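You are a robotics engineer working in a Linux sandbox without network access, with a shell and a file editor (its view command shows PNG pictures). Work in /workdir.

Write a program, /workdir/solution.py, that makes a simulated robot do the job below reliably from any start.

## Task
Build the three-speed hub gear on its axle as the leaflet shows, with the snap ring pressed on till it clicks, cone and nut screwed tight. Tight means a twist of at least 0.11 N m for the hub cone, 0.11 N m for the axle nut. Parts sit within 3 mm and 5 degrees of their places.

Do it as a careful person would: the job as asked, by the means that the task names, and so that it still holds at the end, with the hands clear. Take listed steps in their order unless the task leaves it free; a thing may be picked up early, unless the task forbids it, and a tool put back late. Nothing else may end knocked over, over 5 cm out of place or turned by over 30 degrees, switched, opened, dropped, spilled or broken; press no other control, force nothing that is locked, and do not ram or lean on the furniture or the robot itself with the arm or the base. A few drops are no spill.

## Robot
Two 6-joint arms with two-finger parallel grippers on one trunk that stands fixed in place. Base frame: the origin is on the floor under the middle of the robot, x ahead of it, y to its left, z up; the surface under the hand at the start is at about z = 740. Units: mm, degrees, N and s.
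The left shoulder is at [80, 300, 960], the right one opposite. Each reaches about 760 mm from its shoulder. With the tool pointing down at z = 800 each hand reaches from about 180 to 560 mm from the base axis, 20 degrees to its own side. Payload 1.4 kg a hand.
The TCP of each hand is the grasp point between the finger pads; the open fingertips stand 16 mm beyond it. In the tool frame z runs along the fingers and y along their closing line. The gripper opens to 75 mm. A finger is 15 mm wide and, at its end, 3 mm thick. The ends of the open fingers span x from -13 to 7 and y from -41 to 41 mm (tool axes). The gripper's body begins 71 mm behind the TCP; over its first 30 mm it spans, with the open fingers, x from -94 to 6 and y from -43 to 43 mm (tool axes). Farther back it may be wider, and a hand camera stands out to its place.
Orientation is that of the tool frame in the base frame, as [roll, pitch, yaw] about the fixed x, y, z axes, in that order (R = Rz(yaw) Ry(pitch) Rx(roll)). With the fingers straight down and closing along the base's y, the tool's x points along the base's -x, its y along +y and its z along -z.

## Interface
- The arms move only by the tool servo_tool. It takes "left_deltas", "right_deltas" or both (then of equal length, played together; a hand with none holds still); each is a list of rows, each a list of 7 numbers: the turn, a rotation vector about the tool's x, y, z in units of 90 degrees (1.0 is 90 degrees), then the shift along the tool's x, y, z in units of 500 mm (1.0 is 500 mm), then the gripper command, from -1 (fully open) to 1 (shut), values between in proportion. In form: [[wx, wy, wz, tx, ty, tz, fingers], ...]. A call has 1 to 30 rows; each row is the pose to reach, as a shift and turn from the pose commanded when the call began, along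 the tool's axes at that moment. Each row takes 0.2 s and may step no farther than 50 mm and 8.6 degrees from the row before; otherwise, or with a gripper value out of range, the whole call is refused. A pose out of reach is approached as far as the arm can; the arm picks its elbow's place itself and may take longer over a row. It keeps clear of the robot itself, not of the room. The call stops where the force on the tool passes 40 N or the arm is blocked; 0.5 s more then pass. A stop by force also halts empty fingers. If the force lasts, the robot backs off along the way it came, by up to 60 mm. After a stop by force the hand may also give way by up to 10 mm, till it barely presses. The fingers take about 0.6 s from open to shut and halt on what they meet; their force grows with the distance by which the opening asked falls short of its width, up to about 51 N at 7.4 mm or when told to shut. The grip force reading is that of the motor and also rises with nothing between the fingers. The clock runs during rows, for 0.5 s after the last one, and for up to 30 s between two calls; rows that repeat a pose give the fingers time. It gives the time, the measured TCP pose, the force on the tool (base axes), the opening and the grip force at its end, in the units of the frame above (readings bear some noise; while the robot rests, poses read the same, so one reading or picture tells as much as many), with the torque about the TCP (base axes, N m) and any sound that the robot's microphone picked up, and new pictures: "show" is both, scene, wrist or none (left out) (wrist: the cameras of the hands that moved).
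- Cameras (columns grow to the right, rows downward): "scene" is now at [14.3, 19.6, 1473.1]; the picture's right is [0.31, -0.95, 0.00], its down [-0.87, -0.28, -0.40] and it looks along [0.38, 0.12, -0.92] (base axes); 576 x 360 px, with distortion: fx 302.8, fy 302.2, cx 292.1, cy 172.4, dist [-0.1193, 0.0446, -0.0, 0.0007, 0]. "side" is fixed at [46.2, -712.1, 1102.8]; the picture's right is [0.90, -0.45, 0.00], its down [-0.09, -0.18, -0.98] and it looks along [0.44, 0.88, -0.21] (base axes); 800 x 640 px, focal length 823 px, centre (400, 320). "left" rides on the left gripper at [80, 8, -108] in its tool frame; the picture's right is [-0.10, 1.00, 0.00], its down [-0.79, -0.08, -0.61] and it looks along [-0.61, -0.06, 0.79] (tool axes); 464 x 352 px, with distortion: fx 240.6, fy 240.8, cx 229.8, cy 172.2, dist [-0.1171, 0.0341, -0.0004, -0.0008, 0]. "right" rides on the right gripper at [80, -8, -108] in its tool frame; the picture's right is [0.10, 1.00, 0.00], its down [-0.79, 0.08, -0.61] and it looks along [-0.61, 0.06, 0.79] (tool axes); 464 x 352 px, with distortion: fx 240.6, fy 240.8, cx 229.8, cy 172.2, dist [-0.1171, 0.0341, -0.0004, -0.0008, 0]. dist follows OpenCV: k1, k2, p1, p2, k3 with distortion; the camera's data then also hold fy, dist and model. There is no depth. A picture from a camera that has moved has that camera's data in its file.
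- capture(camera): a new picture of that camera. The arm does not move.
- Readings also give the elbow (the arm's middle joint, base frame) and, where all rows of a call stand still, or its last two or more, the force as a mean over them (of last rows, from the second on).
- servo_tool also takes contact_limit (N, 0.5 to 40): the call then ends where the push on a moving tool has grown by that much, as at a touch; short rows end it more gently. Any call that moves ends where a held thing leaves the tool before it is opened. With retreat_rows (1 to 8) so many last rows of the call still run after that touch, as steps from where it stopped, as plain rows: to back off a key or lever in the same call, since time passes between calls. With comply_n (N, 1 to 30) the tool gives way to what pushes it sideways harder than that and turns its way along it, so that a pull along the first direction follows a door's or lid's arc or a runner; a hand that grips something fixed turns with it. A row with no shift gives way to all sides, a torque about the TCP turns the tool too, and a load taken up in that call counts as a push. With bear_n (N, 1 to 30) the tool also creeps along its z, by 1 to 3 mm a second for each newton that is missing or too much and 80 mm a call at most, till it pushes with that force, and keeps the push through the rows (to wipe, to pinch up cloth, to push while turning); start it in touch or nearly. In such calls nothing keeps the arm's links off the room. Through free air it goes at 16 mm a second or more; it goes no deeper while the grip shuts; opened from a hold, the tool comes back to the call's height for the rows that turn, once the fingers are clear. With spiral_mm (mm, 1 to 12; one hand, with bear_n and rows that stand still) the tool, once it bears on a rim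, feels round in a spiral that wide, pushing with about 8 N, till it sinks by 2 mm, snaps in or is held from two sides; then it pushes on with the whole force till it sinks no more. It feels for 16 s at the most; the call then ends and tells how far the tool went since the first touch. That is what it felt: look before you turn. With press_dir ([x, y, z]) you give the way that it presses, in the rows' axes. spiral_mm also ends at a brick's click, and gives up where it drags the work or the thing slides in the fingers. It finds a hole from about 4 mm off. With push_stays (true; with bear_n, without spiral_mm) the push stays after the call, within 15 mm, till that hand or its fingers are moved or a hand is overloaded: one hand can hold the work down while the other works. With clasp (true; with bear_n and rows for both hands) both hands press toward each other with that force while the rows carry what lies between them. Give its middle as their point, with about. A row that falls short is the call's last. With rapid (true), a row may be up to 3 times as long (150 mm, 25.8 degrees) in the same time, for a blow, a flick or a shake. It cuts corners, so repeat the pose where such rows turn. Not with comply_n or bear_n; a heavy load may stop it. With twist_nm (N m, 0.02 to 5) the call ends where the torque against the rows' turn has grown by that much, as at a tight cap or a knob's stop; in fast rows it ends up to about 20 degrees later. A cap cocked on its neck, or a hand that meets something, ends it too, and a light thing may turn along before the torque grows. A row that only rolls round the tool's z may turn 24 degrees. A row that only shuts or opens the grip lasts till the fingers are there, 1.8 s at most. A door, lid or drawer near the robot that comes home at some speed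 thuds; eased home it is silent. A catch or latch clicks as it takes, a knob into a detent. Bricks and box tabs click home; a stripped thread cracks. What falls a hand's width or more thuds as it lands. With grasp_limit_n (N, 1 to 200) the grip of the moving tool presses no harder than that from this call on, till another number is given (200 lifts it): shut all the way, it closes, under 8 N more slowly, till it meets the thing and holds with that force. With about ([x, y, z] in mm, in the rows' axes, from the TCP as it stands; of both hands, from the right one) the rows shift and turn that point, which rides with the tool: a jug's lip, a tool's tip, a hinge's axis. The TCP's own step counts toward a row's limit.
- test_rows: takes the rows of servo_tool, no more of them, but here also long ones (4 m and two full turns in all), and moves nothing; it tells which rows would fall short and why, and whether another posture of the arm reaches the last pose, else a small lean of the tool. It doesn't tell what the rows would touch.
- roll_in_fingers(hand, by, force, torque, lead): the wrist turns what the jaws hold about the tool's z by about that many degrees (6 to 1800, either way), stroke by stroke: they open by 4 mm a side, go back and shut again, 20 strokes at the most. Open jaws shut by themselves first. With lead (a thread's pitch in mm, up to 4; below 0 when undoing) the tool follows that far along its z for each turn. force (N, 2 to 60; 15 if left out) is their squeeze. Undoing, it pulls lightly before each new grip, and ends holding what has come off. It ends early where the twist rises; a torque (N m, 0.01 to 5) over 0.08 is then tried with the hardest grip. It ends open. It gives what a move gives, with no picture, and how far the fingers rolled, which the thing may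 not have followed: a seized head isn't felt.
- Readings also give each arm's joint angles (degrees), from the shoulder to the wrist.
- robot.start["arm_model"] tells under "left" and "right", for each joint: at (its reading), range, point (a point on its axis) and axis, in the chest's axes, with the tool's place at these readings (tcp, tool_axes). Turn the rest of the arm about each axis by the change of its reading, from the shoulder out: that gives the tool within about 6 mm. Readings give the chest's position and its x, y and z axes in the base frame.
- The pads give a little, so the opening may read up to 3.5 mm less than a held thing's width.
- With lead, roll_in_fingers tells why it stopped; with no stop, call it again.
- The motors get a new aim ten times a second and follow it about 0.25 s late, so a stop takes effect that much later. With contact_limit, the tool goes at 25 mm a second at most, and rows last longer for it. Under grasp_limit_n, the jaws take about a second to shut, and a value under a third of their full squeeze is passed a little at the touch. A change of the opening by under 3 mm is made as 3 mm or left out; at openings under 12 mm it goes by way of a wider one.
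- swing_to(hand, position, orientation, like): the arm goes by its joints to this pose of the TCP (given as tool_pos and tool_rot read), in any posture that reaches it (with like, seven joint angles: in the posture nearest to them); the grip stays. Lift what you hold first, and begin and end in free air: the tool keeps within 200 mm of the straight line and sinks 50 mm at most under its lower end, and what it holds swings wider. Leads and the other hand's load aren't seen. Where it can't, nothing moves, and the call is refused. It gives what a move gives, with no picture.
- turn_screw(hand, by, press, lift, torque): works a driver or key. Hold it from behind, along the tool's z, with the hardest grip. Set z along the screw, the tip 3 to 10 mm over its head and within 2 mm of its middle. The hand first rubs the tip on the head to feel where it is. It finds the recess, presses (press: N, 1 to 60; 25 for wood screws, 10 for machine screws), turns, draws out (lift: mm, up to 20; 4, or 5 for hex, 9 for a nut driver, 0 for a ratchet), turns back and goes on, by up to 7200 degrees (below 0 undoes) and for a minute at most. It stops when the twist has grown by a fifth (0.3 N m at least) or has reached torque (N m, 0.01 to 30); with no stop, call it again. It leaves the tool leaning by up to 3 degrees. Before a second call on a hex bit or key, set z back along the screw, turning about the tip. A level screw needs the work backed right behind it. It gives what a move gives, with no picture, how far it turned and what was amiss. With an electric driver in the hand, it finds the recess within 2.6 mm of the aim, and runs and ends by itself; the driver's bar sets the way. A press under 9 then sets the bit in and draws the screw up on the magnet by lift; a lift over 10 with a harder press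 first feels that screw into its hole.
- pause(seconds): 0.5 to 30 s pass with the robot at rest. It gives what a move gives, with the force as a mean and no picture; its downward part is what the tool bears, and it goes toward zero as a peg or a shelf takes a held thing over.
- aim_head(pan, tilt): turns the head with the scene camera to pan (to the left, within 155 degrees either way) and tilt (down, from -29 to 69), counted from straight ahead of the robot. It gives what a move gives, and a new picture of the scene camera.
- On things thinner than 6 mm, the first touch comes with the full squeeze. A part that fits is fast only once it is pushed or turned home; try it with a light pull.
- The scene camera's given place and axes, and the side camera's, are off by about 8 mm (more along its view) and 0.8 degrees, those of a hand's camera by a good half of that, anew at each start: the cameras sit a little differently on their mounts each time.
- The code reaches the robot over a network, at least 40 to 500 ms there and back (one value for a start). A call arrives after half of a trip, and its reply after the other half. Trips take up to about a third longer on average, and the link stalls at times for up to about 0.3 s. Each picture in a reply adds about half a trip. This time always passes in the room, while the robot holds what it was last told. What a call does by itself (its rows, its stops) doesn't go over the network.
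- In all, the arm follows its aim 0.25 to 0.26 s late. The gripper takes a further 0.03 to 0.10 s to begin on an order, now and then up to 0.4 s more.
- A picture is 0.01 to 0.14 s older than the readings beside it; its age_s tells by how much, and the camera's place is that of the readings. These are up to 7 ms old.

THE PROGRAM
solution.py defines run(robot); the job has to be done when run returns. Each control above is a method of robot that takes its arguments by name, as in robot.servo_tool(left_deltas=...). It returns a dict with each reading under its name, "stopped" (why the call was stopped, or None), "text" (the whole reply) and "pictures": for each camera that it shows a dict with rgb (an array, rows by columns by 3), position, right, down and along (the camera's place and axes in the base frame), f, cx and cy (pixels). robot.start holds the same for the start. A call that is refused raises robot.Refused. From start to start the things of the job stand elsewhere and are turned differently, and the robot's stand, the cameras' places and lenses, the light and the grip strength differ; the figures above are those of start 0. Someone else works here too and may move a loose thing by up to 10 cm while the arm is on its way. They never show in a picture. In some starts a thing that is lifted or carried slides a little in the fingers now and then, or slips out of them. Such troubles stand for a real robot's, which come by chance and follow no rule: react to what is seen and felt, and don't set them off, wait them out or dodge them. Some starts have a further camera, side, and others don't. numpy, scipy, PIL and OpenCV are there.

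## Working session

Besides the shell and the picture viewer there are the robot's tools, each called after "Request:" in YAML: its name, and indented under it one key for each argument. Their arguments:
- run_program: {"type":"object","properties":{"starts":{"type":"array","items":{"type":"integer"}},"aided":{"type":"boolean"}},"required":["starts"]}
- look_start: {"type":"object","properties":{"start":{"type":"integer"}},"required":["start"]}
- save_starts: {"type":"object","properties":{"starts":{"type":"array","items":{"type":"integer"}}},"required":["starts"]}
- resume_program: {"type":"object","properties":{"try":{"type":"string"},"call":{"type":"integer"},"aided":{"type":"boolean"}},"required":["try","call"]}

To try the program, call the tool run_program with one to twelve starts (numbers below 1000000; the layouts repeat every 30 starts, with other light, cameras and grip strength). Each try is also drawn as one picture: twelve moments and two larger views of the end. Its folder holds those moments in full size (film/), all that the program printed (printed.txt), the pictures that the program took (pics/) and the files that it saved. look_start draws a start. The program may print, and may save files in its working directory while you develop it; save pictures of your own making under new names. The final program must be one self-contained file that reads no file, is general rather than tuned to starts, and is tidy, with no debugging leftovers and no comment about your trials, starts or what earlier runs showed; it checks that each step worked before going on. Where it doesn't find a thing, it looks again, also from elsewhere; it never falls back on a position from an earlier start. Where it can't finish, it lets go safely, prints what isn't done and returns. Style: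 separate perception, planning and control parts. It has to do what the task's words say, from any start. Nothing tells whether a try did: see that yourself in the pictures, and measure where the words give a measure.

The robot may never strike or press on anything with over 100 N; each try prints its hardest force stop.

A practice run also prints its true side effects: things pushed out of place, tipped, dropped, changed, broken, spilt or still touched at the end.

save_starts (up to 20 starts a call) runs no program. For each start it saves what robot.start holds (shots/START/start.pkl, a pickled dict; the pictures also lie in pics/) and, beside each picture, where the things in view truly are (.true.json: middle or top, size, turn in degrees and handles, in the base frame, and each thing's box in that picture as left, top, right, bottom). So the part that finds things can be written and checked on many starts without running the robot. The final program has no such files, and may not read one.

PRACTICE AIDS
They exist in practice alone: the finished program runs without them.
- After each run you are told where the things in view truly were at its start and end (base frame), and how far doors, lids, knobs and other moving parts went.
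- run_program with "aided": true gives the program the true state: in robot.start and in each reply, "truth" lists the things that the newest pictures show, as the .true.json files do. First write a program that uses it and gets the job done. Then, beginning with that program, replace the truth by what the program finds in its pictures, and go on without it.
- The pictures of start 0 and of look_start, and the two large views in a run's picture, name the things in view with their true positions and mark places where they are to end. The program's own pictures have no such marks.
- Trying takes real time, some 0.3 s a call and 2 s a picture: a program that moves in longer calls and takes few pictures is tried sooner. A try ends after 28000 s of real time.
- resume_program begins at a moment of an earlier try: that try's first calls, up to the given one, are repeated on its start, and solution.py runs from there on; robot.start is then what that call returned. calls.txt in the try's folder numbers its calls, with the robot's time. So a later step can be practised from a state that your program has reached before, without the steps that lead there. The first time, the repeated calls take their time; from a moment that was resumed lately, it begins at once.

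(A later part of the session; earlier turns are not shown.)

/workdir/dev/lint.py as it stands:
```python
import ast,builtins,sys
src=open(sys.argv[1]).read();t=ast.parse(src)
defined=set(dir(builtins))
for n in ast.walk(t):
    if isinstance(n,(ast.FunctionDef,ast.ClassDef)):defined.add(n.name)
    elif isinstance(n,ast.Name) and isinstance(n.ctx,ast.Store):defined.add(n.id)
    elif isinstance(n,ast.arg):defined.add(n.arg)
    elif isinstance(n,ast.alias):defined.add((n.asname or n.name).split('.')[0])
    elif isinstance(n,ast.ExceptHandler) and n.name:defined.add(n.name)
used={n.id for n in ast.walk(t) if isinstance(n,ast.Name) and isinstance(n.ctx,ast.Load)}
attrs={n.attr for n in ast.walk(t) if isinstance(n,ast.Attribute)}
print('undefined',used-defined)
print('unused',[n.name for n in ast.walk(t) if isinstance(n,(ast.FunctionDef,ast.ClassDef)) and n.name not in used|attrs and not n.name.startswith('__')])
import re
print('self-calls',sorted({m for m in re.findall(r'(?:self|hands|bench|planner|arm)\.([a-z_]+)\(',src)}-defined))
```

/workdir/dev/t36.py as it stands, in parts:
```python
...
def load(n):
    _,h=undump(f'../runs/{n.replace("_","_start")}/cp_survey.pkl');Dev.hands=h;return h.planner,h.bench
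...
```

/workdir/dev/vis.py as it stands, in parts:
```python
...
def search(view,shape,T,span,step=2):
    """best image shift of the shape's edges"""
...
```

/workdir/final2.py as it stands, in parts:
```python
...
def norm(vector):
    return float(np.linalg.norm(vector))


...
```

View /workdir/pics/end_075.png

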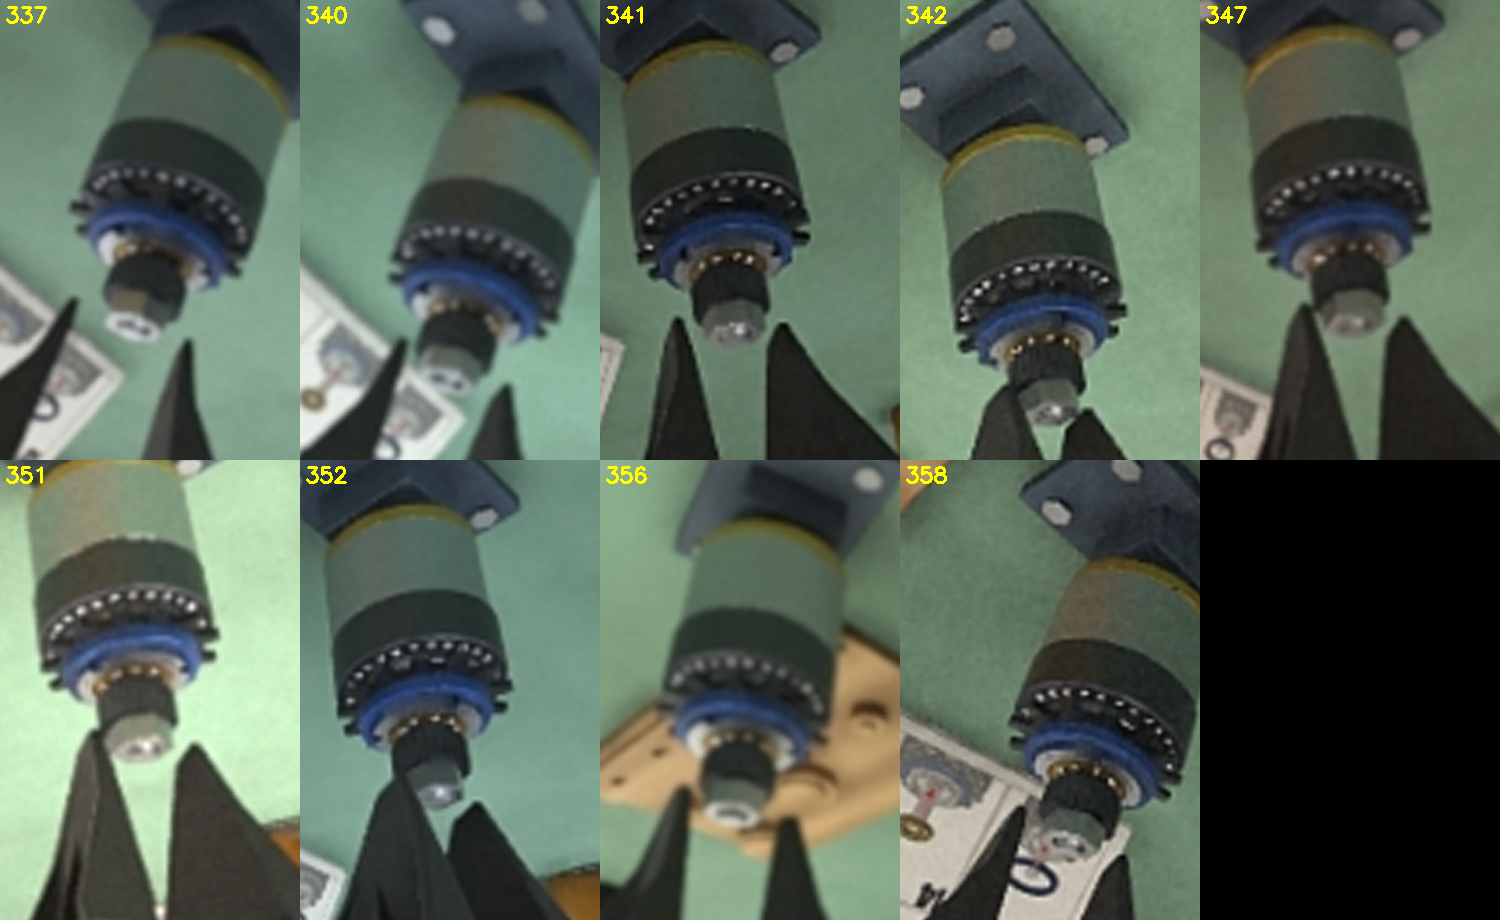

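```bash
cd /workdir; cat > dev/farpics.py <<'E'
import sys,glob,json,re,numpy as np,cv2
fs=sorted(glob.glob('/workdir/runs/075_start339/pics/*_right.png'),key=lambda f:int(re.search(r'/(\d+)_[a-z]+\.png',f)[1]))
tiles=[];P=np.array([686,-86,745.])
for f in fs:
    j=json.load(open(f[:-4]+'.json'))
    if np.linalg.norm(P-j['position'])<185:
        im=cv2.imread(f);t=cv2.resize(im[130:330,130:330],(300,300),interpolation=cv2.INTER_CUBIC)
        cv2.putText(t,f.split('/')[-1][:-10],(5,22),0,0.7,(0,255,255),2);tiles.append(t);print(f[-14:],np.round(j['position']),np.round(j['along'],2))
tiles=tiles[-15:]
while len(tiles)%5:tiles.append(tiles[0]*0)
cv2.imwrite('/workdir/pics/a.png',np.vstack([np.hstack(tiles[i:i+5]) for i in range(0,len(tiles),5)]))
E
rm -f pics/a.png; python dev/farpics.py; sed -n 360,385p runs/064_start129/log.txt | cut -c1-150; grep "stock pawl" runs/064_start129/log.txt; sed -n '/def safe_picks/,/def obstacles/p' src/50_planning.py | sed -n 5,8p
```

```text
/775_right.png [ 547. -122.  850.] [ 0.94  0.29 -0.19]
/784_right.png [521. -67. 820.] [ 0.9   0.4  -0.18]
/787_right.png [521. -64. 807.] [ 0.9   0.39 -0.18]
/790_right.png [521. -67. 802.] [ 0.9   0.4  -0.19]
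/793_right.png [523. -68. 806.] [ 0.9   0.4  -0.18]
/852_right.png [ 542. -124.  844.] [ 0.3   0.92 -0.24]
/856_right.png [ 538. -130.  816.] [ 0.3   0.92 -0.24]
/859_right.png [ 537. -129.  798.] [ 0.3   0.92 -0.25]
/903_right.png [ 533. -121.  831.] [ 0.84 -0.5  -0.21]
1009_right.png [ 571. -121.  816.] [ 0.96 -0.25 -0.08]
1012_right.png [546. -62. 816.] [ 0.99 -0.14 -0.08]
1018_right.png [543. -52. 793.] [ 0.97 -0.24 -0.08]
1021_right.png [542. -53. 776.] [ 0.97 -0.23 -0.09]
1034_right.png [ 546. -122.  837.] [ 0.95  0.26 -0.18]
   c1028 detour pawl right 45.0 -8.0 [389.5  17.8 763.7] 0.0 28
[109 c1040] locate pawl 0.61 [ 172.1 -109.8    2.3] tilt [-0.  -0.1] yaw 169.4 [0.61]
   c1040 closing in [ 5.9 -2.3 37.2]
[110 c1046] locate pawl 0.61 [ 174.3 -110.3    0.9] tilt [ 0.  -0.2] yaw 168.3 [0.61]
   c1046 closing in [-3.7  0.3 15.2]
[111 c1049] locate pawl 0.6 [ 175.1 -110.2    0.8] tilt [-0.  -0.3] yaw 167.4 [0.6]
   c1049 closing in [-0.5  0.2  0.8]
   c1050 gripped 3.6 5
   c1057 down 3.0 [-0.5 -1.4  1.8]
   c1058 down 2.0 [-0.3 -1.2  1.9]
   c1059 down 1.0 [-0.3 -1.2  0.7]
   c1060 down 0.0 [-0.2 -1.4 -0.2]
   c1061 down -1.0 [-0.6 -1.5 -1.6]
   c1062 down -2.0 [-0.4 -1.2 -1.7]
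   c1063 down -3.0 [-0.7 -0.9 -1.9]
   c1064 down -4.0 [ 1.   0.7 -2.1]
   c1067 way pawl left 44.0 0.8 -0.2
   c1067 turn left 84.9 -75.1 14.9 1
   c1077 gripped 54.8 56
   c1079 turned [ 0.8 -0.3  0.   0.4  0.5  0.2] 44.5
[112 c1091] locate pawl 0.77 [-105.6  -11.3    0.1] tilt [-0.1  0. ] yaw -137.2 [0.77]
   c1091 closing in [ 0.3 -5.2 43.9]
[113 c1096] locate pawl 0.8 [-105.5  -11.2   -0.4] tilt [-0.2  0.1] yaw -136.7 [0.8]
   c1096 closing in [-0.4 -0.1 15.9]
[114 c1099] locate pawl 0.77 [-105.4  -10.    -0. ] tilt [-0.4  0.1] yaw -135.6 [0.77]
   c1099 closing in [ 0.8  0.4 -2. ]
   c150 stock pawl 0.2 [ 649.7 -176.5  747. ] False 135.0
   c150 stock pawl 0.1 [684.4 -68.5 747. ] False 157.5
        offsets += [(0, min(5, kind.height - GRIPS[kind].tip - 4.5))] * (not part.toppled and not kind.flat)
        variants = [(wide, (0, 0))] + [(wide - 6, offset) for offset in offsets]
        for cost, arm, square in sorted(self.picks(part, pitches, True, arms), key=lambda option: option[0]):
            for opening, offset in variants:
```

View /workdir/pics/a.png

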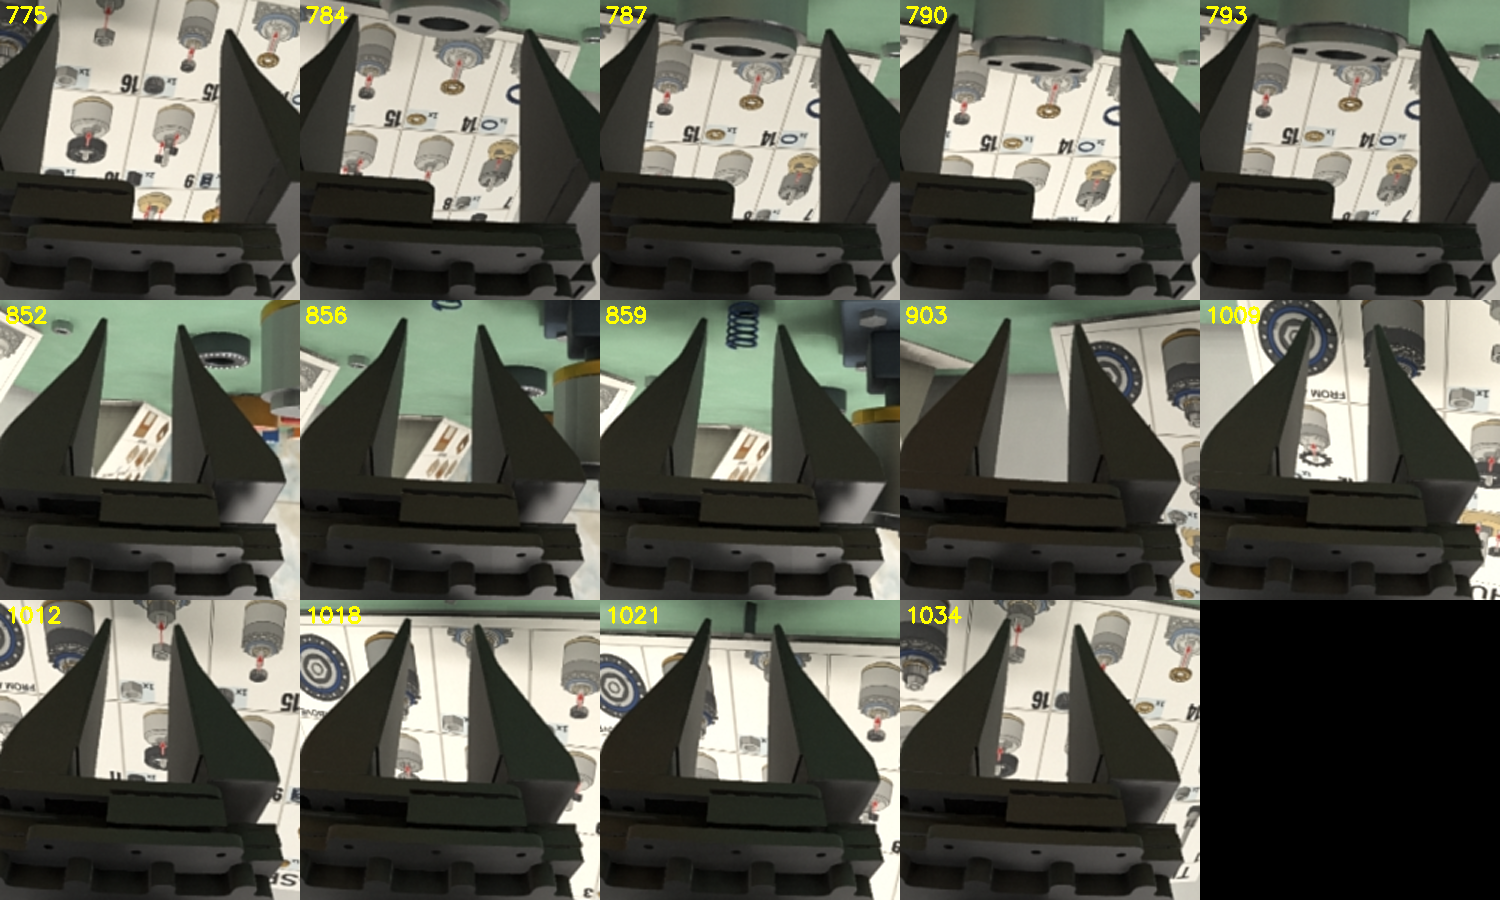

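```bash
cd /workdir; cat > dev/farpics.py <<'E'
import sys,glob,json,re,numpy as np,cv2
n=lambda f:int(re.search(r'/(\d+)_[a-z]+\.png',f)[1])
fs=[f for f in sorted(glob.glob('/workdir/runs/075_start339/pics/*.png'),key=n) if 1005<n(f)<1075][:15]
tiles=[]
for f in fs:
    j=json.load(open(f[:-4]+'.json'))
    im=cv2.imread(f);t=cv2.resize(im[30:180,155:305],(300,300),interpolation=cv2.INTER_CUBIC)
    cv2.putText(t,f.split('/')[-1][:-4],(5,22),0,0.7,(0,255,255),2);tiles.append(t);print(f[-14:],np.round(j['position']),np.round(j['along'],2))
while len(tiles)%5:tiles.append(tiles[0]*0)
cv2.imwrite('/workdir/pics/a.png',np.vstack([np.hstack(tiles[i:i+5]) for i in range(0,len(tiles),5)]))
E
rm -f pics/a.png; python dev/farpics.py
```

```text
1009_right.png [ 571. -121.  816.] [ 0.96 -0.25 -0.08]
1012_right.png [546. -62. 816.] [ 0.99 -0.14 -0.08]
1018_right.png [543. -52. 793.] [ 0.97 -0.24 -0.08]
1021_right.png [542. -53. 776.] [ 0.97 -0.23 -0.09]
1031_right.png [520. -66. 835.] [ 0.91  0.37 -0.19]
1034_right.png [ 546. -122.  837.] [ 0.95  0.26 -0.18]
/1040_left.png [ 162.  466. 1058.] [ 0.36  0.42 -0.84]
/1043_left.png [ 242.  378. 1059.] [ 0.54  0.14 -0.83]
/1046_left.png [ 249.  248. 1059.] [ 0.55 -0.1  -0.83]
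/1049_left.png [ 174.  134. 1060.] [ 0.47 -0.28 -0.84]
/1052_left.png [ 207.   20. 1046.] [ 0.51 -0.38 -0.77]
/1055_left.png [ 323.  135. 1043.] [ 0.56 -0.28 -0.78]
/1058_left.png [ 387.  320. 1046.] [ 0.54 -0.36 -0.76]
/1061_left.png [ 344.  428. 1046.] [ 0.6   0.2  -0.78]
/1064_left.png [ 248.  545. 1045.] [ 0.43  0.45 -0.78]
```

View /workdir/pics/a.png

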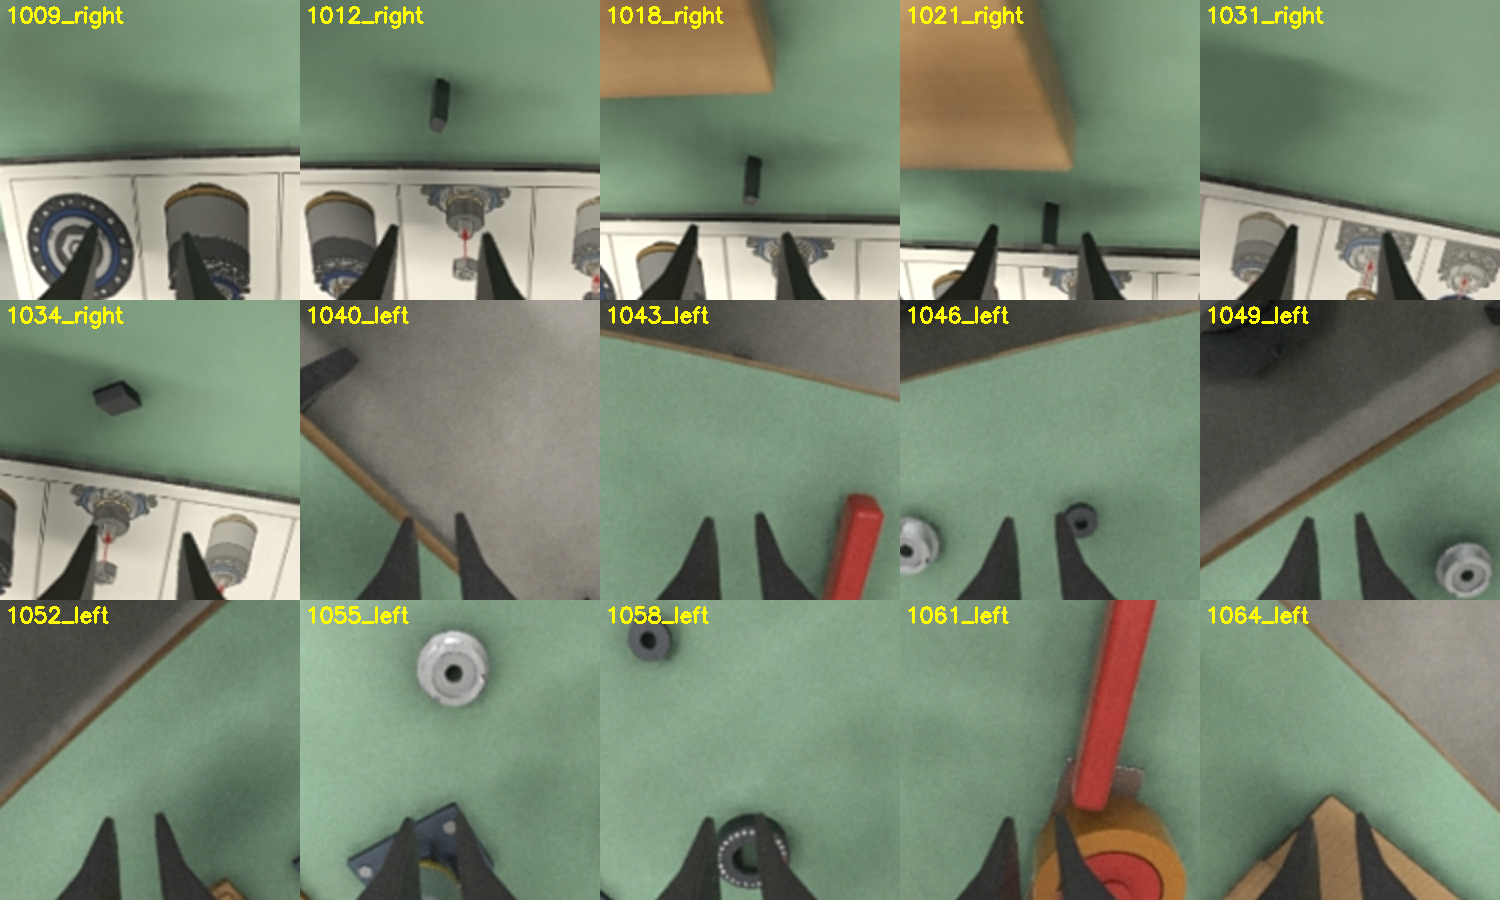

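```bash
cd /workdir && cmp solution.py final2.py && echo same && wc -l solution.py && python -m py_compile solution.py && echo compiles && (cd dev && python lint.py 2>&1 | tail -5); cd /workdir; grep -nE "open\(|pickle|truth|imwrite|np\.save|np\.load|\.json|start [0-9]+" solution.py | head -20; ls -d */ | head -50
```

```text
same
3071 solution.py
compiles
Traceback (most recent call last):
  File "/workdir/dev/lint.py", line 2, in <module>
    src=open(sys.argv[1]).read();t=ast.parse(src)
             ~~~~~~~~^^^
IndexError: list index out of range
__pycache__/
dev/
pics/
runs/
shots/
src/
start0/
```

```bash
cd /workdir && for d in $(find . -maxdepth 3 -type d -name '075*' | sort); do echo "== $d"; [ -f $d/printed.txt ] && cat $d/printed.txt | cut -c1-220 | tail -25; done
```

```text
== ./runs/075_start337
Setback at the hub cone: the fingers do not get round the hub cone.
The hub gear is built.
== ./runs/075_start339
Setback at the pawl: the right arm does not reach.
Setback at the pawl: the fingers missed the pawl.
Setback at the pawl: there is no way to take the pawl.
Setback at the pawl: there is no way to take the pawl.
Setback at the pawl: there is no way to take the pawl.
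Setback at the pawl: there is no way to take the pawl.
Setback at the pawl: there is no way to take the pawl.
Setback at the pawl: the pawl was not found.
Setback at the pawl: the pawl was not found.
Setback at the pawl: the pawl was not found.
Setback at the pawl: the pawl was not found.
Setback at the pawl: the pawl was not found.
Setback at the pawl: the pawl was not found.
Stopped: the pawl could not be fitted.
Not fitted: pawl, ball ring, sprocket driver, sprocket, snap ring, ball race, hub cone, axle nut.
== ./runs/075_start340
Setback at the planet cage: the left arm stopped: stopped in row 5 (left hand): the held thing left the tool; the commanded pose is now the measured one.
The hub gear is built.
== ./runs/075_start341
The hub gear is built.
== ./runs/075_start342
Setback at the hub cone: the hub cone is not where it was.
The hub gear is built.
== ./runs/075_start347
The hub gear is built.
== ./runs/075_start351
The hub gear is built.
== ./runs/075_start352
Setback at the pawl: the left arm stopped: stopped in row 10 (left hand): the held thing left the tool; the commanded pose is now the measured one.
The hub gear is built.
== ./runs/075_start356
The hub gear is built.
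== ./runs/075_start358
Setback at the planet cage: the fingers do not get round the clutch spring.
Setback at the sprocket: the parts at the axle do not look as they should.
The hub gear is built.
```

```bash
cd /workdir && python dev/lint.py solution.py; echo "lint rc=$?"; cmp solution.py final2.py && echo unchanged
```

```text
undefined set()
unused []
self-calls []
lint rc=0
unchanged
```

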